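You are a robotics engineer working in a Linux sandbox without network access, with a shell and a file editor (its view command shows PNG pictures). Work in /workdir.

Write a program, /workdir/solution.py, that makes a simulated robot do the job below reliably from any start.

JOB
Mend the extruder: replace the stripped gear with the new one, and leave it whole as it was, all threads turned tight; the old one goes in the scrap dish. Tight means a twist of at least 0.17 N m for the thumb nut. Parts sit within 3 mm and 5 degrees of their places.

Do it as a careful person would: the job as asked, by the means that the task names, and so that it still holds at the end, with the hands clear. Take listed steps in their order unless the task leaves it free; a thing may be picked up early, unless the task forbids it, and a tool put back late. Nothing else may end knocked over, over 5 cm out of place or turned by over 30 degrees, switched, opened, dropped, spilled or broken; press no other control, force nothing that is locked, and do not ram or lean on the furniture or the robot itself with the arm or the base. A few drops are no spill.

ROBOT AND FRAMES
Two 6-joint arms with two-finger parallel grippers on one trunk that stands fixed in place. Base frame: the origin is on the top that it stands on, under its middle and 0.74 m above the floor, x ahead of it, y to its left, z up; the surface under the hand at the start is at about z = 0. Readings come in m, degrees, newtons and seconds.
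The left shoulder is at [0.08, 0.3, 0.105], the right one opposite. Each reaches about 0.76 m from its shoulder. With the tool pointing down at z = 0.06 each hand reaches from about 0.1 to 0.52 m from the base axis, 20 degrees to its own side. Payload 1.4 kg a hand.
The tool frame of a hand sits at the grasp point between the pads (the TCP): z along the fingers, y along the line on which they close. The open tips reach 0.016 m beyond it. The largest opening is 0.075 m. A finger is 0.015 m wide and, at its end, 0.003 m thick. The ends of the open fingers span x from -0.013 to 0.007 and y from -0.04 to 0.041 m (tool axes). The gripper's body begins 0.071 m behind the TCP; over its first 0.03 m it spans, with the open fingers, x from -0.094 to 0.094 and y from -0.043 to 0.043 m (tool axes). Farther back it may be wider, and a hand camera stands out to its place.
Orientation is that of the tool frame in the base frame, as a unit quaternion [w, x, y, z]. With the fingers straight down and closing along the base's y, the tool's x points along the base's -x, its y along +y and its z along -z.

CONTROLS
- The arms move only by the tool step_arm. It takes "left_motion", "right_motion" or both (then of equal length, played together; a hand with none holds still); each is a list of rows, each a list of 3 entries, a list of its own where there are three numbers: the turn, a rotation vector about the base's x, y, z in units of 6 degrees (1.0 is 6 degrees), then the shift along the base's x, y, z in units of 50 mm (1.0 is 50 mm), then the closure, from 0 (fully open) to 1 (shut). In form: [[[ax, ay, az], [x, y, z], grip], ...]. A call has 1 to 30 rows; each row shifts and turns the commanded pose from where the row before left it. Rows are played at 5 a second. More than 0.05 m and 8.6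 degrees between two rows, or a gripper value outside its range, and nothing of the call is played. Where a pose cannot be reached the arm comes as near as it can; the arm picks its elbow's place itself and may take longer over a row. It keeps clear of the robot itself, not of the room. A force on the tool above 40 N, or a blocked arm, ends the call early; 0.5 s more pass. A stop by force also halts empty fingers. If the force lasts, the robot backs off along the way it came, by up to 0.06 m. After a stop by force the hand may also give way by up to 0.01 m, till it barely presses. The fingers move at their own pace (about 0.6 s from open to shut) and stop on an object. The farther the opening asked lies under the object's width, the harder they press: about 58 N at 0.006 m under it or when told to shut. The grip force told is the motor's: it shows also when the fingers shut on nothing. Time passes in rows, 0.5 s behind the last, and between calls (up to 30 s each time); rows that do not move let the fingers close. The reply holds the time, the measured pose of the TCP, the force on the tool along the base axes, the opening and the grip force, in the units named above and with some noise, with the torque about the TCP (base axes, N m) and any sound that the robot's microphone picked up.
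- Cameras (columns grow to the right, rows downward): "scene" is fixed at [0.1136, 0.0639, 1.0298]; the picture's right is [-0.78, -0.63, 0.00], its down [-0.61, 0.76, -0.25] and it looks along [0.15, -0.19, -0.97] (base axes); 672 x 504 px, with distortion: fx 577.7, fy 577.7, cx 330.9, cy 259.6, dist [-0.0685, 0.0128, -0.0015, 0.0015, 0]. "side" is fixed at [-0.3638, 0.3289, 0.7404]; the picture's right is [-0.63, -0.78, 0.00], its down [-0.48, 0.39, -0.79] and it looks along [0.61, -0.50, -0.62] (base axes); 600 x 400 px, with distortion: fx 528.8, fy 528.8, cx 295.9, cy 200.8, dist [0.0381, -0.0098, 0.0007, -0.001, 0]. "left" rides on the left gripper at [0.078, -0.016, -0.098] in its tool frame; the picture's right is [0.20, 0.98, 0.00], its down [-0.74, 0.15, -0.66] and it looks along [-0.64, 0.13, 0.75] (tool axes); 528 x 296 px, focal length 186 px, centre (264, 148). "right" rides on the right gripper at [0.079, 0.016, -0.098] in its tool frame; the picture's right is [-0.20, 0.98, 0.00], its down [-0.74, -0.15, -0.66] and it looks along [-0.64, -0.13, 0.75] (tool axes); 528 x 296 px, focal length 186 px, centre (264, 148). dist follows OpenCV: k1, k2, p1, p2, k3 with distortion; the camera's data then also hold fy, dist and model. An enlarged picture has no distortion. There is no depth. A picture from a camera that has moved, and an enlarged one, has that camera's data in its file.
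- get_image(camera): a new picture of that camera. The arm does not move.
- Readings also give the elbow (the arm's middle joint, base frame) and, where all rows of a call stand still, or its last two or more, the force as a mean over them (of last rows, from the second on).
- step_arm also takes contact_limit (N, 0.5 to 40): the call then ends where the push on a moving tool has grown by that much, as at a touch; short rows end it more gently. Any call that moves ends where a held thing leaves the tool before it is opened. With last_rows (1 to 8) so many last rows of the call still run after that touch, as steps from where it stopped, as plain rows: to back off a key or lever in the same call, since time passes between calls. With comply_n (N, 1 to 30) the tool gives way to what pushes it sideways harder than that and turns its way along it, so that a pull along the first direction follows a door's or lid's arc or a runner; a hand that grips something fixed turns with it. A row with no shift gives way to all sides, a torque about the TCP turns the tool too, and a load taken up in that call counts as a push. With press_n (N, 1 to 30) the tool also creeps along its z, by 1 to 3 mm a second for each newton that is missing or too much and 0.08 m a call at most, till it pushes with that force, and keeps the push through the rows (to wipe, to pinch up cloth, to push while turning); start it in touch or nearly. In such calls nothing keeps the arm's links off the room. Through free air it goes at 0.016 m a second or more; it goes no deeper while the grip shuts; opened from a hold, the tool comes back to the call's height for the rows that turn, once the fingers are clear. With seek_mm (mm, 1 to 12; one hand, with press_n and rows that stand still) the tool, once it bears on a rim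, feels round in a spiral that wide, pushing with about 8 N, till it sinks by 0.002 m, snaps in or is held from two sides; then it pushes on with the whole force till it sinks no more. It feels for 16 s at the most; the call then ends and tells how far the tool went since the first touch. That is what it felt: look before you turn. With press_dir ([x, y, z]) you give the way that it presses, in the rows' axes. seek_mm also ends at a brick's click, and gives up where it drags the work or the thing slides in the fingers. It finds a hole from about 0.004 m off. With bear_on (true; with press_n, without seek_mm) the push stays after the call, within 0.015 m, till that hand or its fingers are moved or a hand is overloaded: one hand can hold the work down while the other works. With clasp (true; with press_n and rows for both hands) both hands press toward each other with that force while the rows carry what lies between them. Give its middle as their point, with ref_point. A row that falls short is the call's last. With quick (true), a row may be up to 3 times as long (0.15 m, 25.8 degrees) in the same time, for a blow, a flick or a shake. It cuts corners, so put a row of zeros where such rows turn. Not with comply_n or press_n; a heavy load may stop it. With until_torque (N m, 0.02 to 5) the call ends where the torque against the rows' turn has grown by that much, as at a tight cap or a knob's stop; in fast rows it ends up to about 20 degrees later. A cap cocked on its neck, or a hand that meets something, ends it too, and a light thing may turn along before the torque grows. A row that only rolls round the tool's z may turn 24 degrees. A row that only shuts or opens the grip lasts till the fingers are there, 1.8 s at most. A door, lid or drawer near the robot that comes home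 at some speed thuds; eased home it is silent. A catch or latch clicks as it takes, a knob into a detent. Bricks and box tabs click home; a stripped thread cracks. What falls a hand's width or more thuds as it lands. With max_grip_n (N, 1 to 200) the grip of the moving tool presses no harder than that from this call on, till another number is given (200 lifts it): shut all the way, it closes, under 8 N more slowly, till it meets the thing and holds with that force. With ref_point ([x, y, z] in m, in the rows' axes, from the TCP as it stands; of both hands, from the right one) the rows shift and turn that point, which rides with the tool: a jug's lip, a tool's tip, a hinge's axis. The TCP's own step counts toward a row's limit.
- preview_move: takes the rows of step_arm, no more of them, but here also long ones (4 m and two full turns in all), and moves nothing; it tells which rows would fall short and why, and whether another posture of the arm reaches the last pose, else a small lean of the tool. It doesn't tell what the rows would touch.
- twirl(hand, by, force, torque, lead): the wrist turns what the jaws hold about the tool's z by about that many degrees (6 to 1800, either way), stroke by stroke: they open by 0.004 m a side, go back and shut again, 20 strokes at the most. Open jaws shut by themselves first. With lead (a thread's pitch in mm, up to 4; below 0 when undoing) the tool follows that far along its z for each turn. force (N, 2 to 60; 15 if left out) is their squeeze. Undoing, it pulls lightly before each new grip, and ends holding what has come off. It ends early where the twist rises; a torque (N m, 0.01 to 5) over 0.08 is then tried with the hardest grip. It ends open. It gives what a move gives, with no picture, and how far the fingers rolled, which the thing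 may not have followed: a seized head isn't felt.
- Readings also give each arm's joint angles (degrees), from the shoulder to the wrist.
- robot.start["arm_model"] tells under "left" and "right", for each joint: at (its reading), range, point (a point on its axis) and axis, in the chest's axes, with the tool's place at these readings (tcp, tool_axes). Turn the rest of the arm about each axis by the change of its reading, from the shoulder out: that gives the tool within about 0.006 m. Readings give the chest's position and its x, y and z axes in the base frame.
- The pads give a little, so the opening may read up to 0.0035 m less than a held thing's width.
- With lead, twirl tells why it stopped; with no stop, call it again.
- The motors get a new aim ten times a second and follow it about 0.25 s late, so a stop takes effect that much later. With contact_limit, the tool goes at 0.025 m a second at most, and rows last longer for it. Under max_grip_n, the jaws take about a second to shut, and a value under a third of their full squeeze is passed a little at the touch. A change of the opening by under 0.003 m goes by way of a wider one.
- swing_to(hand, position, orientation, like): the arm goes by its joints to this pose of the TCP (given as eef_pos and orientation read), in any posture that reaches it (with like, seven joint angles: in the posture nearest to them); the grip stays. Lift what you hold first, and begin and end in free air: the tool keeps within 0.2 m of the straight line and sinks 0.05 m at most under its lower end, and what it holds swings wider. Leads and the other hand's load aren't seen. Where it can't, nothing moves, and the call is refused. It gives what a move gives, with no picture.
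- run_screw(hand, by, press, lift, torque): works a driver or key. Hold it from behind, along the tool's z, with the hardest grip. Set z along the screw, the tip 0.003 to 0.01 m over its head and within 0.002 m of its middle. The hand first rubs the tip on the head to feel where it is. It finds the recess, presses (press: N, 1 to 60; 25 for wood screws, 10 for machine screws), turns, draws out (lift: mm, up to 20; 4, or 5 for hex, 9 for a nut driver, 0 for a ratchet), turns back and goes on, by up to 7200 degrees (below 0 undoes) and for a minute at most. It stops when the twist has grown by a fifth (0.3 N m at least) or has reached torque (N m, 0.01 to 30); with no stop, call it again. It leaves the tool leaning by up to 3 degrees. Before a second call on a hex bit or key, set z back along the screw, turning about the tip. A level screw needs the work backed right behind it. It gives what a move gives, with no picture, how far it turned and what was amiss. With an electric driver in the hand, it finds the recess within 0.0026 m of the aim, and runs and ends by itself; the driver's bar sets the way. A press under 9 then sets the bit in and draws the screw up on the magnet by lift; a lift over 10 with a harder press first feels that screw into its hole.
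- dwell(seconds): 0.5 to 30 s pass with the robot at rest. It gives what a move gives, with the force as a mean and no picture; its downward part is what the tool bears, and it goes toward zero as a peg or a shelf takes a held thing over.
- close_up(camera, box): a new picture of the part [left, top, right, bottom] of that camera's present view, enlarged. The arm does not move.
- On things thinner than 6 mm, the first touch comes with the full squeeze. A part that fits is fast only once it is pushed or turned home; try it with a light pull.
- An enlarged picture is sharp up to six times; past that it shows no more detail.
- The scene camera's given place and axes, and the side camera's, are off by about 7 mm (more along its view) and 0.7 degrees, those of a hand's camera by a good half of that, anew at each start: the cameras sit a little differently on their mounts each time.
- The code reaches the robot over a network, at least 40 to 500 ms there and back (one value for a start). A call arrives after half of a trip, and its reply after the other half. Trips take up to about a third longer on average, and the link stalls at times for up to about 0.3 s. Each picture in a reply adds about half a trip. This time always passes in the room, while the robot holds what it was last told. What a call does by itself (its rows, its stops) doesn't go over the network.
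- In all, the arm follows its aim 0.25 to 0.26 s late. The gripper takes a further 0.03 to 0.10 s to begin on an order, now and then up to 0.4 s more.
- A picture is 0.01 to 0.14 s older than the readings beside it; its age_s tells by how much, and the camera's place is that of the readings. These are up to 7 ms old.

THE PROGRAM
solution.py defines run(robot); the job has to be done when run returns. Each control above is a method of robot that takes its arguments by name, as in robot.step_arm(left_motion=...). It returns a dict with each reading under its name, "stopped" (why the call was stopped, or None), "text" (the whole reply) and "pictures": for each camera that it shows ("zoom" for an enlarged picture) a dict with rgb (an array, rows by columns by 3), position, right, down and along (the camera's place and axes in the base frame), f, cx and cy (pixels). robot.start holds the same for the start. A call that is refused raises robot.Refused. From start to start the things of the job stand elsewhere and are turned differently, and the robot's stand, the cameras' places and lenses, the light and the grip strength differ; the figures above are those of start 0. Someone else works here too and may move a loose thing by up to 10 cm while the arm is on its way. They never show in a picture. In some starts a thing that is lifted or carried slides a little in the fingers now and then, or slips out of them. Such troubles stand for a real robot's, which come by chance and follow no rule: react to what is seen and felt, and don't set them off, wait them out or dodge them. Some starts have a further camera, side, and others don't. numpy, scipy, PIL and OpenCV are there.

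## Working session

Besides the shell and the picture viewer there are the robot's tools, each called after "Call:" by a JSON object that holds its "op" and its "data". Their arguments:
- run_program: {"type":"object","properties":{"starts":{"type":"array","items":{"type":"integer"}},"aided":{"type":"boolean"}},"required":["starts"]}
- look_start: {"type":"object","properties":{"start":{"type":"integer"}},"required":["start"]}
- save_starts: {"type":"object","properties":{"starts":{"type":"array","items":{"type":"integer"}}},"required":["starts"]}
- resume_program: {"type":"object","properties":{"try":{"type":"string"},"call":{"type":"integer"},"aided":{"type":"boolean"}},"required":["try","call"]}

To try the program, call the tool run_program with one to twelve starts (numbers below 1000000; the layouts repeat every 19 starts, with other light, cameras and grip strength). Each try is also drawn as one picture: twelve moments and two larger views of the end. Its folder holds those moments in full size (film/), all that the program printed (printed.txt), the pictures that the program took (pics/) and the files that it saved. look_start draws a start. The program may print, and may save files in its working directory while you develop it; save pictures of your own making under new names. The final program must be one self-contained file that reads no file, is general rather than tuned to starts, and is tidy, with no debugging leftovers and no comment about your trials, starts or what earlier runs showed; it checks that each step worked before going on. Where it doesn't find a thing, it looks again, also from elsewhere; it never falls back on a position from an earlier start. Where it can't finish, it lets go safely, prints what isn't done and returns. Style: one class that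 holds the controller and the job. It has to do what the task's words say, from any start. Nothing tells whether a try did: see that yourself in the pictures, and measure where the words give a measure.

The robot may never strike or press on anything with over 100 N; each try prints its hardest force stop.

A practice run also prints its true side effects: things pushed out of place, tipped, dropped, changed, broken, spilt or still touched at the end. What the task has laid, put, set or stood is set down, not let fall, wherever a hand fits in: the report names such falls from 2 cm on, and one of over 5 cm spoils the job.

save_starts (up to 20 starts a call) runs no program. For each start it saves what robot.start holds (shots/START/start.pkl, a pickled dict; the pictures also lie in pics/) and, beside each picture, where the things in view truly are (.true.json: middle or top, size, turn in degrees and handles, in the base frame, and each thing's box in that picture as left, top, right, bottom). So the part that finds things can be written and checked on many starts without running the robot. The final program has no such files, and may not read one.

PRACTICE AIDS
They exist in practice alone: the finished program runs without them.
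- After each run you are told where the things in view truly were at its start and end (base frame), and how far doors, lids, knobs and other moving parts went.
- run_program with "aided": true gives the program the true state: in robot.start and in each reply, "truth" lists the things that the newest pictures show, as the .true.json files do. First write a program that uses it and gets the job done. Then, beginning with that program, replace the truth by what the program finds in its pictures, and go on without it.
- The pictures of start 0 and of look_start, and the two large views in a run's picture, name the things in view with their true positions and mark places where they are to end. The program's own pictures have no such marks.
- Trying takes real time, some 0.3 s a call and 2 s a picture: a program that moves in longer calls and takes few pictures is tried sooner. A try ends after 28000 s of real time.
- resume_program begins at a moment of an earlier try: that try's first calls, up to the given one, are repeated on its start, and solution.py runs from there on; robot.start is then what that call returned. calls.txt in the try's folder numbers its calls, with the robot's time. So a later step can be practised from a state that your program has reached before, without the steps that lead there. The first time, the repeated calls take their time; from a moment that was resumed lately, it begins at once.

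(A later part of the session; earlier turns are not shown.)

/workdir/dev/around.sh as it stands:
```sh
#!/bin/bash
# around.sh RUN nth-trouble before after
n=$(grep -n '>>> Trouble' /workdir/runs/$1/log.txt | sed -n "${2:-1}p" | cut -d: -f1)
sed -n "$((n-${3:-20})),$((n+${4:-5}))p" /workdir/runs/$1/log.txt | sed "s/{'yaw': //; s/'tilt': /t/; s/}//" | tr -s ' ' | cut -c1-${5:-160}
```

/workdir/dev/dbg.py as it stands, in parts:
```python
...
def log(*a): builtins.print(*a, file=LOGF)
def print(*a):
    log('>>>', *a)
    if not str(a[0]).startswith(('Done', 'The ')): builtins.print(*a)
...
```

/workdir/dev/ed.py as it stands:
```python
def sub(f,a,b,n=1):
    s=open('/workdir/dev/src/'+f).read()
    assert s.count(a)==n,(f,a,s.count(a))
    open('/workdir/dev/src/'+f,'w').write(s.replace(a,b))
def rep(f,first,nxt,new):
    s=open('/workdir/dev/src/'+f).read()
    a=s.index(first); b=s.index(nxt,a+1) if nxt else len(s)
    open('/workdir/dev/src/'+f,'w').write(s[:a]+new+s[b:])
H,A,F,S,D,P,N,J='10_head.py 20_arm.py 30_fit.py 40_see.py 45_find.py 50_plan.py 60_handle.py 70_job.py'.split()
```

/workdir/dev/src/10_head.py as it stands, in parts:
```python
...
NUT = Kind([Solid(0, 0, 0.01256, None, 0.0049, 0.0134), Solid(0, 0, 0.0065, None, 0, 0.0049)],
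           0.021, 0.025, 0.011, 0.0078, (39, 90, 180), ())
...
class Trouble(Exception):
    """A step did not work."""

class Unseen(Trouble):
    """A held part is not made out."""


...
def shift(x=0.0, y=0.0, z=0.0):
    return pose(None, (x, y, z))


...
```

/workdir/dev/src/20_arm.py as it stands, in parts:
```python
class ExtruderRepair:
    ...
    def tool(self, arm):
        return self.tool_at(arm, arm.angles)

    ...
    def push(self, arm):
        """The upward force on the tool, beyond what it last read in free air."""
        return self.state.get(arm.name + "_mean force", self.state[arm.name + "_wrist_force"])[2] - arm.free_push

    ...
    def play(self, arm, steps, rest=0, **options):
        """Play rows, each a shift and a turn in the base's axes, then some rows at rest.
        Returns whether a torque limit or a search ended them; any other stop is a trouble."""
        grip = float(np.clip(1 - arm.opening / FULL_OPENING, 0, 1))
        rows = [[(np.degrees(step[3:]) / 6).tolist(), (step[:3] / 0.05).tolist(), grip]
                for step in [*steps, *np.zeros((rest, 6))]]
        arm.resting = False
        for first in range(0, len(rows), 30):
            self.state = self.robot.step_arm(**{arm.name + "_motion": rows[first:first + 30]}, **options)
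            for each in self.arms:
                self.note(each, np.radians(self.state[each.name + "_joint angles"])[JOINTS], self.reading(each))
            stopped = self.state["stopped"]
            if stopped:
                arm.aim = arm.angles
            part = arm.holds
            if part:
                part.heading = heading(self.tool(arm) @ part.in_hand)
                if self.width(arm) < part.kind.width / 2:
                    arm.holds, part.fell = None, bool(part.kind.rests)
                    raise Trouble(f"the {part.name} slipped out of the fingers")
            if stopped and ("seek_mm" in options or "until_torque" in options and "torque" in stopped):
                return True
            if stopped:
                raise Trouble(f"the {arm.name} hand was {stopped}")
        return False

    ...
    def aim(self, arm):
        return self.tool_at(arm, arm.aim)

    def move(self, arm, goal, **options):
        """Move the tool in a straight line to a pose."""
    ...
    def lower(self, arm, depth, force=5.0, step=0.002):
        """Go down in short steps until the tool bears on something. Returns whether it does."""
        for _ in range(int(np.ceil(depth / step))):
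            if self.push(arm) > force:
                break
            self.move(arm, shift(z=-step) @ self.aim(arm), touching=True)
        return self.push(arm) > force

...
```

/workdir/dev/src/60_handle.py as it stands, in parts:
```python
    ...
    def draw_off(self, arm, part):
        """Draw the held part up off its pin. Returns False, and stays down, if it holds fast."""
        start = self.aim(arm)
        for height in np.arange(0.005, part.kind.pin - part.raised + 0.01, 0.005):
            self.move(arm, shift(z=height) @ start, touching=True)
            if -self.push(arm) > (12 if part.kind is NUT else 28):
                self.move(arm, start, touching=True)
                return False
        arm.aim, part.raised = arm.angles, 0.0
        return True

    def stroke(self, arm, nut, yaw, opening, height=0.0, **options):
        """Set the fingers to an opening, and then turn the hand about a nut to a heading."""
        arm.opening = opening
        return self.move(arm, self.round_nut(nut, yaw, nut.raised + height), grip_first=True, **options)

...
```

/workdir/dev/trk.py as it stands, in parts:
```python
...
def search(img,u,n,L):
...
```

Call:
{"op": "run_program", "data": {"starts": [143,325,326,328,330,331,337,339,341,346], "aided": true}}

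```text
start 143: the program ran to its end; ended at 1031 s after 611 calls; force stops 0; side effects: none; picture: runs/030_start143/film.png
truly, at the start (base frame, m): new gear middle [0.328, -0.034, 0.01], turned 149.0 degrees; extruder cover middle [0.235, 0.03, 0.087], turned -90.0 degrees; thumb nut middle [0.235, 0.086, 0.099], turned -90.0 degrees; thumb nut middle [0.235, -0.026, 0.099], turned -90.0 degrees; feed knob middle [0.235, 0.039, 0.103], turned -90.0 degrees; stripped gear middle [0.235, 0.015, 0.069], turned -90.0 degrees; scrap top [0.245, -0.27, 0.004], turned -90.0 degrees; scrap dish middle [0.245, -0.27, 0.013], turned -90.0 degrees; leaflet middle [0.561, -0.045, 0.133], turned -83.0 degrees; filament spool middle [0.615, -0.51, 0.033], turned 144.0 degrees; stock carton middle [0.615, 0.55, 0.055], turned -95.0 degrees
truly, at the end (base frame, m): extruder cover middle [0.235, 0.03, 0.087], turned -90.0 degrees; thumb nut middle [0.235, 0.086, 0.099], turned -100.0 degrees; thumb nut middle [0.235, -0.026, 0.099], turned -114.0 degrees; feed knob middle [0.235, 0.039, 0.103], turned -90.0 degrees; stripped gear middle [0.248, -0.269, 0.014], turned -110.0 degrees; scrap top [0.245, -0.27, 0.004], turned -90.0 degrees; scrap dish middle [0.245, -0.27, 0.013], turned -90.0 degrees; filament spool middle [0.615, -0.51, 0.033], turned 144.0 degrees; stock carton middle [0.615, 0.55, 0.055], turned -95.0 degrees; leaflet middle [0.561, -0.045, 0.133], turned -83.0 degrees

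start 325: the program ran to its end; ended at 212 s after 110 calls; force stops 9, the hardest at 57 N; side effects: none; picture: runs/030_start325/film.png
truly, at the start (base frame, m): new gear middle [0.117, -0.02, 0.01], turned 33.0 degrees; extruder cover middle [0.235, 0.13, 0.087], turned -90.0 degrees; thumb nut middle [0.235, 0.186, 0.099], turned -90.0 degrees; thumb nut middle [0.235, 0.074, 0.099], turned -90.0 degrees; feed knob middle [0.235, 0.139, 0.103], turned -90.0 degrees; stripped gear middle [0.235, 0.115, 0.069], turned -90.0 degrees; scrap top [0.245, -0.17, 0.004], turned -90.0 degrees; leaflet middle [0.423, 0.226, 0.133], turned -105.0 degrees; scrap dish middle [0.245, -0.17, 0.013], turned -90.0 degrees; filament spool middle [0.615, -0.41, 0.033], turned 144.0 degrees
truly, at the end (base frame, m): new gear middle [0.117, -0.02, 0.01], turned 33.0 degrees; extruder cover middle [0.235, 0.13, 0.087], turned -90.0 degrees; thumb nut middle [0.235, 0.186, 0.104], turned 161.0 degrees; thumb nut middle [0.235, 0.074, 0.099], turned -90.0 degrees; feed knob middle [0.264, 0.324, 0.009], turned -60.0 degrees; stripped gear middle [0.235, 0.115, 0.069], turned -90.0 degrees; scrap top [0.245, -0.17, 0.004], turned -90.0 degrees; leaflet middle [0.423, 0.226, 0.133], turned -105.0 degrees; scrap dish middle [0.245, -0.17, 0.013], turned -90.0 degrees; filament spool middle [0.615, -0.41, 0.033], turned 144.0 degrees
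Trouble: the left hand was stopped in row 3 (left hand): the force on the tool passed its limit at 40 N (the readings are from after the stop); the commanded pose is now the measured one.
Trouble: the left hand was stopped in row 4 (left hand): the force on the tool passed its limit at 53 N (the readings are from after the stop); the commanded pose is now the measured one.
Trouble: the left hand was stopped in row 4 (left hand): the force on the tool passed its limit at 57 N (the readings are from after the stop); the commanded pose is now the measured one.
Trouble: the left hand was stopped in row 4 (left hand): the force on the tool passed its limit at 53 N (the readings are from after the stop); the commanded pose is now the measured one.
Trouble: the left hand was stopped in row 4 (left hand): the force on the tool passed its limit at 57 N (the readings are from after the stop); the commanded pose is now the measured one.
Trouble: the left hand was stopped in row 4 (left hand): the force on the tool passed its limit at 47 N (the readings are from after the stop); the commanded pose is now the measured one.
Trouble: the left hand was stopped in row 4 (left hand): the force on the tool passed its limit at 47 N (the readings are from after the stop); the commanded pose is now the measured one.
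Trouble: the left hand was stopped in row 4 (left hand): the force on the tool passed its limit at 54 N (the readings are from after the stop); the commanded pose is now the measured one.
Trouble: the left hand was stopped in row 4 (left hand): the force on the tool passed its limit at 56 N (the readings are from after the stop); the commanded pose is now the measured one.
Trouble: the first thumb nut slipped out of the fingers.
Not done: take off the first thumb nut; take off the second thumb nut; take off the cover; put the stripped gear in the scrap dish; put on the new gear; put on the cover; put on the first thumb nut; put on the second thumb nut; put on the feed knob; draw the hands clear.

start 326: the program ran to its end; ended at 1116 s after 608 calls; force stops 0; side effects: none; picture: runs/030_start326/film.png
truly, at the start (base frame, m): new gear middle [0.199, -0.111, 0.01], turned 117.0 degrees; extruder cover middle [0.235, 0.03, 0.087], turned -90.0 degrees; thumb nut middle [0.235, 0.086, 0.099], turned -90.0 degrees; thumb nut middle [0.235, -0.026, 0.099], turned -90.0 degrees; feed knob middle [0.235, 0.039, 0.103], turned -90.0 degrees; stripped gear middle [0.235, 0.015, 0.069], turned -90.0 degrees; scrap top [0.245, -0.27, 0.004], turned -90.0 degrees; leaflet middle [0.427, 0.148, 0.133], turned -90.0 degrees; scrap dish middle [0.245, -0.27, 0.013], turned -90.0 degrees; filament spool middle [0.615, -0.51, 0.033], turned 144.0 degrees; stock carton middle [0.615, 0.55, 0.055], turned -95.0 degrees
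truly, at the end (base frame, m): new gear middle [0.235, 0.015, 0.069], turned 97.0 degrees; extruder cover middle [0.234, 0.029, 0.087], turned -90.0 degrees; thumb nut middle [0.235, 0.086, 0.099], turned -78.0 degrees; thumb nut middle [0.235, -0.026, 0.099], turned -69.0 degrees; feed knob middle [0.235, 0.039, 0.103], turned -90.0 degrees; stripped gear middle [0.252, -0.268, 0.014], turned -141.0 degrees; scrap top [0.245, -0.27, 0.004], turned -90.0 degrees; scrap dish middle [0.245, -0.27, 0.013], turned -90.0 degrees; leaflet middle [0.427, 0.148, 0.133], turned -90.0 degrees; filament spool middle [0.615, -0.51, 0.033], turned 144.0 degrees; stock carton middle [0.615, 0.55, 0.055], turned -95.0 degrees

start 328: the program ran to its end; ended at 1059 s after 620 calls; force stops 0; side effects: none; picture: runs/030_start328/film.png
truly, at the start (base frame, m): new gear middle [0.18, -0.123, 0.01], turned -168.0 degrees; extruder cover middle [0.235, 0.03, 0.087], turned -90.0 degrees; thumb nut middle [0.235, 0.086, 0.099], turned -90.0 degrees; thumb nut middle [0.235, -0.026, 0.099], turned -90.0 degrees; feed knob middle [0.235, 0.039, 0.103], turned -90.0 degrees; stripped gear middle [0.235, 0.015, 0.069], turned -90.0 degrees; scrap top [0.181, -0.228, 0.004], turned -175.0 degrees; leaflet middle [0.404, 0.119, 0.133], turned -96.0 degrees; scrap dish middle [0.181, -0.228, 0.013], turned -175.0 degrees; filament spool middle [0.615, -0.51, 0.033], turned 144.0 degrees; stock carton middle [0.615, 0.55, 0.055], turned -95.0 degrees
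truly, at the end (base frame, m): new gear middle [0.235, 0.015, 0.069], turned 126.0 degrees; extruder cover middle [0.235, 0.029, 0.087], turned -90.0 degrees; thumb nut middle [0.235, 0.086, 0.099], turned -88.0 degrees; thumb nut middle [0.235, -0.026, 0.099], turned -151.0 degrees; feed knob middle [0.235, 0.039, 0.103], turned -90.0 degrees; stripped gear middle [0.182, -0.229, 0.014], turned -105.0 degrees; scrap top [0.181, -0.228, 0.004], turned -175.0 degrees; scrap dish middle [0.181, -0.228, 0.013], turned -175.0 degrees; leaflet middle [0.404, 0.119, 0.133], turned -96.0 degrees; stock carton middle [0.615, 0.55, 0.055], turned -95.0 degrees; filament spool middle [0.615, -0.51, 0.033], turned 144.0 degrees

start 330: the program ran to its end; ended at 961 s after 558 calls; force stops 0; side effects: none; picture: runs/030_start330/film.png
truly, at the start (base frame, m): new gear middle [0.306, 0.131, 0.01], turned -167.0 degrees; extruder cover middle [0.235, 0.13, 0.087], turned -90.0 degrees; thumb nut middle [0.235, 0.186, 0.099], turned -90.0 degrees; thumb nut middle [0.235, 0.074, 0.099], turned -90.0 degrees; feed knob middle [0.235, 0.139, 0.103], turned -90.0 degrees; stripped gear middle [0.235, 0.115, 0.069], turned -90.0 degrees; scrap top [0.234, -0.065, 0.004], turned 178.0 degrees; filament spool middle [0.615, -0.41, 0.033], turned 144.0 degrees; leaflet middle [0.5, 0.032, 0.133], turned -94.0 degrees; scrap dish middle [0.234, -0.065, 0.013], turned 178.0 degrees; stock carton middle [0.615, 0.65, 0.055], turned -95.0 degrees
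truly, at the end (base frame, m): extruder cover middle [0.235, 0.13, 0.087], turned -90.0 degrees; thumb nut middle [0.235, 0.186, 0.099], turned -82.0 degrees; thumb nut middle [0.235, 0.074, 0.099], turned -63.0 degrees; feed knob middle [0.235, 0.139, 0.103], turned -90.0 degrees; stripped gear middle [0.236, -0.065, 0.014], turned -91.0 degrees; scrap top [0.234, -0.065, 0.004], turned 178.0 degrees; scrap dish middle [0.234, -0.065, 0.013], turned 178.0 degrees; filament spool middle [0.615, -0.41, 0.033], turned 144.0 degrees; leaflet middle [0.5, 0.032, 0.133], turned -94.0 degrees

start 331: the program ran to its end; ended at 1020 s after 598 calls; force stops 0; side effects: none; picture: runs/030_start331/film.png
truly, at the start (base frame, m): new gear middle [0.271, -0.034, 0.01], turned 140.0 degrees; extruder cover middle [0.235, 0.13, 0.087], turned -90.0 degrees; thumb nut middle [0.235, 0.186, 0.099], turned -90.0 degrees; thumb nut middle [0.235, 0.074, 0.099], turned -90.0 degrees; feed knob middle [0.235, 0.139, 0.103], turned -90.0 degrees; stripped gear middle [0.235, 0.115, 0.069], turned -90.0 degrees; scrap top [0.245, -0.17, 0.004], turned -90.0 degrees; scrap dish middle [0.245, -0.17, 0.013], turned -90.0 degrees; filament spool middle [0.615, -0.41, 0.033], turned 144.0 degrees; leaflet middle [0.424, -0.002, 0.133], turned -90.0 degrees; stock carton middle [0.615, 0.65, 0.055], turned -95.0 degrees
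truly, at the end (base frame, m): new gear middle [0.235, 0.115, 0.069], turned 152.0 degrees; extruder cover middle [0.235, 0.129, 0.087], turned -91.0 degrees; thumb nut middle [0.235, 0.186, 0.099], turned -78.0 degrees; thumb nut middle [0.235, 0.074, 0.099], turned -72.0 degrees; feed knob middle [0.235, 0.139, 0.103], turned -89.0 degrees; stripped gear middle [0.248, -0.173, 0.014], turned -101.0 degrees; scrap top [0.245, -0.17, 0.004], turned -90.0 degrees; scrap dish middle [0.245, -0.17, 0.013], turned -90.0 degrees; filament spool middle [0.615, -0.41, 0.033], turned 144.0 degrees; leaflet middle [0.424, -0.002, 0.133], turned -90.0 degrees
Trouble: the cover is not where it was.

start 337: the program ran to its end; ended at 1198 s after 643 calls; force stops 0; side effects: none; picture: runs/030_start337/film.png
truly, at the start (base frame, m): new gear middle [0.242, -0.016, 0.01], turned 174.0 degrees; extruder cover middle [0.235, 0.13, 0.087], turned -90.0 degrees; thumb nut middle [0.235, 0.186, 0.099], turned -90.0 degrees; thumb nut middle [0.235, 0.074, 0.099], turned -90.0 degrees; feed knob middle [0.235, 0.139, 0.103], turned -90.0 degrees; stripped gear middle [0.235, 0.115, 0.069], turned -90.0 degrees; scrap top [0.245, -0.17, 0.004], turned -90.0 degrees; leaflet middle [0.463, 0.202, 0.133], turned -97.0 degrees; scrap dish middle [0.245, -0.17, 0.013], turned -90.0 degrees; filament spool middle [0.615, -0.41, 0.033], turned 144.0 degrees
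truly, at the end (base frame, m): new gear middle [0.235, 0.115, 0.069], turned 132.0 degrees; extruder cover middle [0.235, 0.131, 0.087], turned -90.0 degrees; thumb nut middle [0.235, 0.186, 0.099], turned -59.0 degrees; thumb nut middle [0.235, 0.074, 0.099], turned -121.0 degrees; feed knob middle [0.235, 0.139, 0.103], turned -90.0 degrees; stripped gear middle [0.248, -0.159, 0.014], turned 180.0 degrees; scrap top [0.245, -0.17, 0.004], turned -90.0 degrees; scrap dish middle [0.245, -0.17, 0.013], turned -90.0 degrees; leaflet middle [0.463, 0.202, 0.133], turned -97.0 degrees; filament spool middle [0.615, -0.41, 0.033], turned 144.0 degrees
Trouble: the left camera does not make out the extruder.
Trouble: the left camera does not make out the extruder.
Trouble: the left camera does not make out the extruder.
Trouble: the left camera does not make out the extruder.
Trouble: the second thumb nut slipped out of the fingers.
Trouble: the left hand was stopped in row 1 (left hand): the held thing left the tool; the commanded pose is now the measured one.

start 339: the program ran to its end; ended at 1329 s after 711 calls; force stops 0; side effects: none; picture: runs/030_start339/film.png
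truly, at the start (base frame, m): new gear middle [0.314, 0.117, 0.01], turned 17.0 degrees; extruder cover middle [0.185, 0.13, 0.087], turned -90.0 degrees; thumb nut middle [0.185, 0.186, 0.099], turned -90.0 degrees; thumb nut middle [0.185, 0.074, 0.099], turned -90.0 degrees; feed knob middle [0.185, 0.139, 0.103], turned -90.0 degrees; scrap top [0.102, 0.087, 0.004], turned -92.0 degrees; filament spool middle [0.565, -0.41, 0.033], turned 144.0 degrees; leaflet middle [0.503, 0.137, 0.133], turned -74.0 degrees; scrap dish middle [0.102, 0.087, 0.013], turned -92.0 degrees; stock carton middle [0.565, 0.65, 0.055], turned -95.0 degrees
truly, at the end (base frame, m): new gear middle [0.185, 0.115, 0.069], turned -46.0 degrees; extruder cover middle [0.185, 0.131, 0.087], turned -90.0 degrees; thumb nut middle [0.185, 0.186, 0.099], turned -68.0 degrees; thumb nut middle [0.185, 0.074, 0.099], turned -72.0 degrees; feed knob middle [0.185, 0.139, 0.103], turned -91.0 degrees; stripped gear middle [0.103, 0.108, 0.014], turned 168.0 degrees; scrap top [0.103, 0.087, 0.004], turned -92.0 degrees; leaflet middle [0.503, 0.137, 0.133], turned -74.0 degrees; filament spool middle [0.565, -0.41, 0.033], turned 144.0 degrees; scrap dish middle [0.103, 0.087, 0.013], turned -92.0 degrees; stock carton middle [0.565, 0.65, 0.055], turned -95.0 degrees

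start 341: the program ran to its end; ended at 1119 s after 624 calls; force stops 0; side effects: none; picture: runs/030_start341/film.png
truly, at the start (base frame, m): new gear middle [0.238, -0.049, 0.01], turned 103.0 degrees; extruder cover middle [0.185, 0.08, 0.087], turned -90.0 degrees; thumb nut middle [0.185, 0.136, 0.099], turned -90.0 degrees; thumb nut middle [0.185, 0.024, 0.099], turned -90.0 degrees; feed knob middle [0.185, 0.089, 0.103], turned -90.0 degrees; stripped gear middle [0.185, 0.065, 0.069], turned -90.0 degrees; scrap top [0.195, -0.22, 0.004], turned -90.0 degrees; scrap dish middle [0.195, -0.22, 0.013], turned -90.0 degrees; filament spool middle [0.565, -0.46, 0.033], turned 144.0 degrees; leaflet middle [0.46, 0.037, 0.133], turned -81.0 degrees; stock carton middle [0.565, 0.6, 0.055], turned -95.0 degrees
truly, at the end (base frame, m): new gear middle [0.185, 0.065, 0.069], turned 101.0 degrees; extruder cover middle [0.185, 0.08, 0.087], turned -90.0 degrees; thumb nut middle [0.185, 0.136, 0.099], turned -68.0 degrees; thumb nut middle [0.185, 0.024, 0.099], turned -55.0 degrees; feed knob middle [0.185, 0.089, 0.103], turned -91.0 degrees; stripped gear middle [0.197, -0.216, 0.014], turned -60.0 degrees; scrap top [0.195, -0.22, 0.004], turned -90.0 degrees; scrap dish middle [0.195, -0.22, 0.013], turned -90.0 degrees; filament spool middle [0.565, -0.46, 0.033], turned 144.0 degrees; leaflet middle [0.46, 0.037, 0.133], turned -81.0 degrees; stock carton middle [0.565, 0.6, 0.055], turned -95.0 degrees

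start 346: the program ran to its end; ended at 1126 s after 626 calls; force stops 0; side effects: none; picture: runs/030_start346/film.png
truly, at the start (base frame, m): new gear middle [0.336, -0.04, 0.01], turned 135.0 degrees; extruder cover middle [0.235, 0.03, 0.087], turned -90.0 degrees; thumb nut middle [0.235, 0.086, 0.099], turned -90.0 degrees; thumb nut middle [0.235, -0.026, 0.099], turned -90.0 degrees; feed knob middle [0.235, 0.039, 0.103], turned -90.0 degrees; stripped gear middle [0.235, 0.015, 0.069], turned -90.0 degrees; scrap top [0.191, -0.222, 0.004], turned 81.0 degrees; scrap dish middle [0.191, -0.222, 0.013], turned 81.0 degrees; leaflet middle [0.556, 0.032, 0.133], turned -88.0 degrees; filament spool middle [0.615, -0.51, 0.033], turned 144.0 degrees; stock carton middle [0.615, 0.55, 0.055], turned -95.0 degrees
truly, at the end (base frame, m): new gear middle [0.235, 0.015, 0.069], turned 122.0 degrees; extruder cover middle [0.235, 0.03, 0.087], turned -90.0 degrees; thumb nut middle [0.235, 0.086, 0.099], turned -19.0 degrees; thumb nut middle [0.235, -0.026, 0.099], turned -107.0 degrees; feed knob middle [0.235, 0.039, 0.103], turned -90.0 degrees; stripped gear middle [0.194, -0.218, 0.014], turned -98.0 degrees; scrap top [0.191, -0.222, 0.004], turned 81.0 degrees; scrap dish middle [0.191, -0.222, 0.013], turned 81.0 degrees; filament spool middle [0.615, -0.51, 0.033], turned 144.0 degrees; stock carton middle [0.615, 0.55, 0.055], turned -95.0 degrees; leaflet middle [0.556, 0.032, 0.133], turned -88.0 degrees
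Trouble: no clear way leads the right hand to [0.139 0.002 0.047].
Trouble: the first thumb nut slipped out of the fingers.
```

```bash
cd /workdir/dev && for r in 143 330; do grep "TRUE new gear" ../runs/030_start$r/log.txt | tail -1; done; ./around.sh 030_start325 1 26 12 120
```

```text
      TRUE new gear [235.  15.  69.] {'yaw': 98.0, 'tilt': 0}
      TRUE new gear [235. 115.  69.] {'yaw': 75.0, 'tilt': 0}
#73 127s . l14 [230.4 182.6 113.4] y52 t0.8 F [0.7, -1.4, 0.5] Tz 0.01 w 0.0237 39 
#74 131s . l13 [230.5 181.6 115.7] y-115 t0.2 F [0.9, -1.7, 1.0] Tz 0.03 w 0.0366 0 
#75 134s . l14 [230.2 182.1 115.2] y52 t0.9 F [-0.2, -0.8, 0.4] Tz -0.06 w 0.0237 34 
#76 138s . l13 [230.4 182.7 116.1] y-115 t0.0 F [0.5, -0.5, 0.6] Tz 0.05 w 0.0366 0 
 TRUE thumb nut [235. 186. 102.] 34.0, t0
#77 142s . l14 [229.9 181.7 115.4] y52 t1.1 F [0.2, -0.5, -1.2] Tz -0.04 w 0.024 34 
#78 145s . l13 [229.6 181.7 114.9] y-115 t0.2 F [1.5, -1.2, 0.4] Tz 0.05 w 0.0369 0 
#79 149s . l14 [230.4 182.5 114.7] y52 t0.8 F [-0.1, -2.4, -6.8] Tz -0.05 w 0.0237 39 
#80 153s . l13 [231.6 180.7 115.4] y-115 t0.3 F [0.8, -0.4, 0.9] Tz 0.0 w 0.0366 0 
#80 153s sight_mounted left first thumb nut
#81 153s fit[29] n22 sh0.95 e371 [0.3 0.5 0.7] [ 0.1 -0.1 -0. ] 0.4s
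#82 153s fit[30] n2 sh0.97 e219 [-0.1 0.2 -0.3] [ 0.2 0.8 -0. ] 0.2s
#82 153s sight_mounted -> True raised 3.1
#83 157s . l14 [229.7 182.5 115.1] y52 t0.9 F [-0.1, -3.2, -7.2] Tz -0.04 w 0.0237 34 
#84 162s . l13 [230.2 182.9 117.9] y-115 t0.1 F [1.2, -0.3, 0.5] Tz 0.05 w 0.0369 0 
 TRUE thumb nut [235. 186. 103.] 177.0, t0
#85 165s . l14 [229.7 181.4 117.4] y52 t0.8 F [-1.0, -0.3, 0.1] Tz -0.01 w 0.024 34 
#86 169s . l13 [230.5 181. 117.3] y-115 t0.1 F [1.1, -1.0, 0.8] Tz 0.04 w 0.0369 0 
#87 172s . l14 [230.2 182.2 116.6] y52 t0.5 F [0.3, 0.0, -0.3] Tz -0.05 w 0.0237 34 
#88 176s . l13 [228.6 181.5 115.5] y-115 t0.2 F [0.8, -1.0, 0.0] Tz 0.0 w 0.0366 0 
 TRUE thumb nut [235. 186. 104.] 154.0, t0
#89 180s . l14 [230.5 182.6 116.1] y52 t0.6 F [-0.4, -3.0, -17.1] Tz -0.08 w 0.0237 34 
#89 180s take_hold left first thumb nut
#90 181s . l0 [230.6 182.7 116.1] y53 t0.8 F [-1.58, -4.66, -16.42] Tz -0.04 w 0.0234 57 
#90 181s draw_off left first thumb nut
#91 182s . l1 [230.6 182.5 115.8] y54 t1.0 F [-6.56, -5.74, -36.24] Tz -0.03 w 0.0234 57 stopped in row 3 (left hand): t
>>> Trouble: the left hand was stopped in row 3 (left hand): the force on the tool passed its limit at 40 N (the reading
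#91 182s back_off first thumb nut
#92 183s . l1 [230.5 182.4 115.6] y54 t1.0 F [-0.32, -1.55, -5.32] Tz 0.02 w 0.0234 57 {'stops so far': '1, the hardest 
#93 185s . l3 [230.7 182.4 117.2] y53 t1.7 F [2.4, -1.5, 0.7] Tz -0.04 w 0.0237 57 stopped in row 4 (left hand): the for
>>> Trouble: the left hand was stopped in row 4 (left hand): the force on the tool passed its limit at 53 N (the reading
#93 185s back_off first thumb nut
#94 186s . l1 [230.8 182.3 116.9] y53 t1.7 F [1.75, -1.94, -0.45] Tz 0.01 w 0.0237 57 {'stops so far': '2, the hardest a
#95 187s . l3 [230.7 182.6 117.4] y53 t2.4 F [0.9, -2.6, -2.8] Tz -0.04 w 0.0237 58 stopped in row 4 (left hand): the fo
>>> Trouble: the left hand was stopped in row 4 (left hand): the force on the tool passed its limit at 57 N (the reading
#95 187s back_off first thumb nut
#96 188s . l1 [230.8 182.6 117.3] y53 t2.4 F [1.46, -2.44, -3.68] Tz 0.03 w 0.0237 57 {'stops so far': '3, the hardest a
#97 190s . l3 [231. 182.5 118.6] y53 t2.8 F [2.4, -2.5, 1.5] Tz -0.02 w 0.0237 57 stopped in row 4 (left hand): the forc
>>> Trouble: the left hand was stopped in row 4 (left hand): the force on the tool passed its limit at 53 N (the reading
```

```bash
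cd /workdir/dev && python3 - <<'EOF'
from ed import *
sub(H,'''class Unseen(Trouble):''','''class Blocked(Trouble):
    """A move was stopped."""


class Unseen(Trouble):''')
sub(A,'''                raise Trouble(f"the {arm.name} hand was {stopped}")''','''                raise Blocked(f"the {arm.name} hand was {stopped}")''')
rep(N,'''        start = self.aim(arm)
        for height in np.arange(0.005''','''    def stroke(''','''        top = self.tool(arm)[2, 3] + part.kind.pin - part.raised + 0.004
        with suppress(Blocked):
            while -self.push(arm) < (12 if part.kind is NUT else 22) and self.aim(arm)[2, 3] < top + 0.015:
                self.move(arm, shift(z=0.003) @ self.aim(arm), touching=True)
                if self.tool(arm)[2, 3] > top:
                    arm.aim, part.raised = arm.angles, 0.0
                    return True
        self.lower(arm, 0.015, force=-4)
        return False

''')
EOF
python3 - <<'EOF'
import glob,re
for f in sorted(glob.glob('/workdir/runs/030*/log.txt')+glob.glob('/workdir/runs/025*/log.txt')):
    out=[];cur=None
    for l in open(f):
        m=re.search(r'draw_off left (\w+)',l)
        if m: cur=[m[1][:3],0]; out.append(cur)
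        elif 'draw_off ->' in l: cur[0]+='' if 'True' in l else '!'; cur=None
        elif cur and ' F [' in l: cur[1]=min(cur[1],round(float(re.search(r'F \[.*?, .*?, (.*?)\]',l)[1])))
    print(f.split('/')[-2][-3:],' '.join(f'{a}{b}' for a,b in out[:8]))
EOF
./around.sh 030_start337 1 9 0 110; ./around.sh 030_start337 5 5 22 130 | grep -v "fit\["; ./around.sh 030_start346 1 8 9 110
```

```text
116 fee-2 fir!-18 fir-2 sec!-25 sec-2 cov-2 str-2
126 fee-2 fir!-14 fir-2 sec!-15 sec-1 cov-2 str-2
143 fee-2 fir!-27 fir-2 sec!-18 sec-2 cov-2 str-2 cov-1
304 fee-2 fir!-17 fir!-16 fir-1 sec!-14 sec!-15 sec-2 cov-2
313 fee-1 fir!-15 fir-1 sec!-16 sec-2 cov-2 str-2
315 fee-2 fir!-16 fir-1 sec!-14 sec!-14 sec-2 cov-2 str-2
319 fee-1 fir!-18 fir!-16 fir-2 sec!-16 sec!-21 sec-2 cov-2
321 fee-2 fir!-21 fir-2 sec-2 cov-2 str-2 fee-1
143 fee-1 fir!-25 fir!-24 fir-2 sec!-22 sec-2 cov-2 str-2
325 fee-2 fir-36
326 fee-1 fir!-17 fir!-14 fir-2 sec!-14 sec!-21 sec-2 cov-2
328 fee-2 fir!-23 fir!-28 fir-1 sec!-15 sec!-15 sec!-22 sec-2
330 fee-1 fir!-16 fir-1 sec!-14 sec-2 cov-2 str-2
331 fee-1 fir!-17 fir!-17 fir!-12 fir-2 sec!-15 sec-2 cov-2
337 fee-1 fir!-15 fir-2 sec!-25 sec-1 cov-2 str-2
339 fee-1 fir!-15 fir!-16 fir!-13 fir!-19 fir!-23 fir!-16 fir!-12
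341 fee-2 fir!-15 fir!-17 fir-2 sec!-14 sec-1 cov-2 str-2
346 fee-2 fir!-24 fir!-15 fir-2 sec!-19 sec!-14 sec-2 cov-2
#4 5s calibrate left
#4 5s go_round left [262.8 354.4 160. ]
#5 9s . l1 [263.1 354. 159.9] y15 t0.2 F [0.46, -0.03, 0.39] Tz 0.0 w 0.075 0 
#6 9s tips[3] left True [ 2.7 -0.8 -5.1]
#6 9s go_round left [249.8 105.4 165. ]
#7 13s . l12 [245.4 107.6 166.9] y-46 t3.4 F [-0.82, 0.87, -0.5] Tz 0.01 w 0.075 0 
#8 13s fit[4] n24 sh0.59 e635 [-17. -21. 7.6] [ 1. -2. 1.5] 1.5s
#9 13s fit[5] n24 sh0.59 e634 [-17.6 -21.2 7.6] [ 1. -1.7 1.5] 1.4s
#10 13s fit[6] n24 sh0.57 e626 [-20.1 -22. 8.2] [ 0.7 -0.3 2.1] 1.6s
>>> Trouble: the left camera does not make out the extruder.
#483 910s . l1 [301.1 237.1 19.7] y-0 t0.1 F [-0.09, 0.36, 0.16] Tz -0.02 w 0.0407 0 
#483 910s take_hold left second thumb nut
#484 912s . l0 [301.1 237.1 19.7] y-0 t0.1 F [0.52, -0.02, -0.16] Tz -0.02 w 0.0235 54 
 TRUE thumb nut# [293. 252. 7.] -80.0, t0
#485 914s . l3 [301.4 237.3 36.9] y-0 t0.0 F [0.23, -0.28, -1.33] Tz -0.03 w 0.0 35 
>>> Trouble: the second thumb nut slipped out of the fingers.
#485 914s back_off second thumb nut
#486 915s . l1 [301.2 237.6 37.9] y-0 t0.1 F [0.4, 0.0, 1.1] Tz -0.02 w 0.0 35 stopped in row 1 (left hand): the held thing left t
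>>> Trouble: the left hand was stopped in row 1 (left hand): the held thing left the tool; the commanded pose is now the measured 
#486 915s back_off second thumb nut
#487 916s . l1 [301.1 237.6 37.8] y-0 t0.1 F [-0.3, -0.01, 1.06] Tz 0.0 w 0.0 35 
#488 917s . l0 [301. 237.6 37.8] y-0 t0.1 F [0.08, 0.29, 0.57] Tz 0.0 w 0.0 35 
#489 919s . l2 [301.8 238.1 45. ] y-0 t0.1 F [-0.12, -0.06, -0.77] Tz 0.01 w 0.0 35 
#489 919s put_on second thumb nut
#489 919s fetch second thumb nut 
#489 919s find second thumb nut
#490 919s locate[141] 0.96 (array([307.5, 228.4]), 149)
#490 919s stand_up left second thumb nut [307.5 228.4 21. ] left
#490 919s go_round left [307.5 228.4 56. ]
#491 922s . l2 [308.2 227.5 56.6] y-1 t0.3 F [-1.64, 0.48, -0.3] Tz -0.01 w 0.075 0 
#492 922s sight_fallen left second thumb nut
#244 498s go_round right [234.4 38.1 165. ]
#245 502s . r7 [237.7 41.3 163.6] y107 t8.6 F [1.24, 3.01, 1.11] Tz -0.02 w 0.075 0 
#246 502s fit[55] n14 sh0.86 e539 [-0.9 -0.9 0.8] [-0.1 -0.3 0.3] 0.4s
#246 502s go_round right [234.4 38.1 165. ]
#247 507s . r15 [233.5 38. 165.3] y20 t8.3 F [0.48, 1.55, 0.97] Tz 0.03 w 0.075 0 
#248 507s fit[56] n14 sh0.80 e782 [-0.8 -0.4 -0.8] [-0.4 0.6 -0.1] 0.8s
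#248 507s reach_round right stripped gear [139.2 1.7 27.3]
#248 507s go_round right [139.2 1.7 47.3]
>>> Trouble: no clear way leads the right hand to [0.139 0.002 0.047].
#248 507s back_off stripped gear
#249 511s . r1 [232.8 38.6 166.9] y20 t8.1 F [0.84, 1.66, 0.71] Tz 0.03 w 0.0315 0 
#250 512s . r0 [232.8 38.6 166.9] y20 t8.1 F [1.09, 1.68, 1.15] Tz 0.01 w 0.0315 0 
#251 513s . r2 [232. 38.3 178.1] y20 t8.3 F [-1.42, -2.13, -1.62] Tz 0.03 w 0.0315 0 
#251 513s scrap stripped gear
#251 513s look_round
#252 513s fetch stripped gear 
#252 513s look_round
#253 513s pick_up right stripped gear [139.2 1.7 27.3]
```

```bash
cd /workdir/dev && grep "fit\[.*n24\|go_round left\|Trouble" ../runs/030_start337/log.txt | head -34 | tr -s ' ' | cut -c1-75 | grep -v "262.8" | tail -22; python3 mont.py ../runs/030_start337/log.pkl "[4,6]" 2
```

```text
#9 13s fit[5] n24 sh0.59 e634 [-17.6 -21.2 7.6] [ 1. -1.7 1.5] 1.4s
#10 13s fit[6] n24 sh0.57 e626 [-20.1 -22. 8.2] [ 0.7 -0.3 2.1] 1.6s
>>> Trouble: the left camera does not make out the extruder.
#16 26s fit[8] n24 sh1.00 e915 [ 2.3 0.5 -0.1] [ 0.6 -1. -0.7] 0.7s
#18 30s go_round left [249.8 105.4 165. ]
#20 34s fit[11] n24 sh0.57 e609 [-20.1 -24.1 8.8] [-0.8 -0.9 1.8] 1.0s
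#21 34s fit[12] n24 sh0.53 e636 [-19.5 -20.3 -2.6] [0.2 0.2 1.8] 1.2s
#22 34s fit[13] n24 sh0.53 e637 [-18. -20.1 -2.6] [ 0.2 -1. 1.6] 1.4s
>>> Trouble: the left camera does not make out the extruder.
#28 47s fit[15] n24 sh1.00 e915 [ 2.1 0.4 -0. ] [ 0.6 -1. -0.6] 0.8s
#30 51s go_round left [249.8 105.4 165. ]
#32 55s fit[18] n24 sh0.57 e599 [-17. -21.5 7.6] [ 0.9 -2.4 1.3] 1.3s
#33 55s fit[19] n24 sh0.59 e602 [-17.1 -21.5 7.5] [ 0.8 -1.7 1.4] 1.0s
#34 55s fit[20] n24 sh0.47 e597 [-24.4 -21.5 2.5] [0.3 2.1 1.9] 1.3s
>>> Trouble: the left camera does not make out the extruder.
#40 68s fit[22] n24 sh1.00 e915 [ 2.7 -0. -0.1] [ 0.6 -1. -0. ] 0.5s
#42 71s go_round left [249.8 105.4 165. ]
#44 75s fit[25] n24 sh0.59 e619 [-14.7 -21.6 1. ] [-0.9 -2. 2.8] 1.1s
#45 75s fit[26] n24 sh0.59 e590 [-18.2 -20.7 7.3] [ 0.8 -1.5 1.6] 1.3s
#46 75s fit[27] n24 sh0.59 e592 [-18. -20.7 7.4] [ 0.8 -1.5 1.6] 1.6s
>>> Trouble: the left camera does not make out the extruder.
#52 88s fit[29] n24 sh1.00 e915 [ 1.8 0.2 -0.3] [ 0.6 -1. -0.7] 0.8s
```

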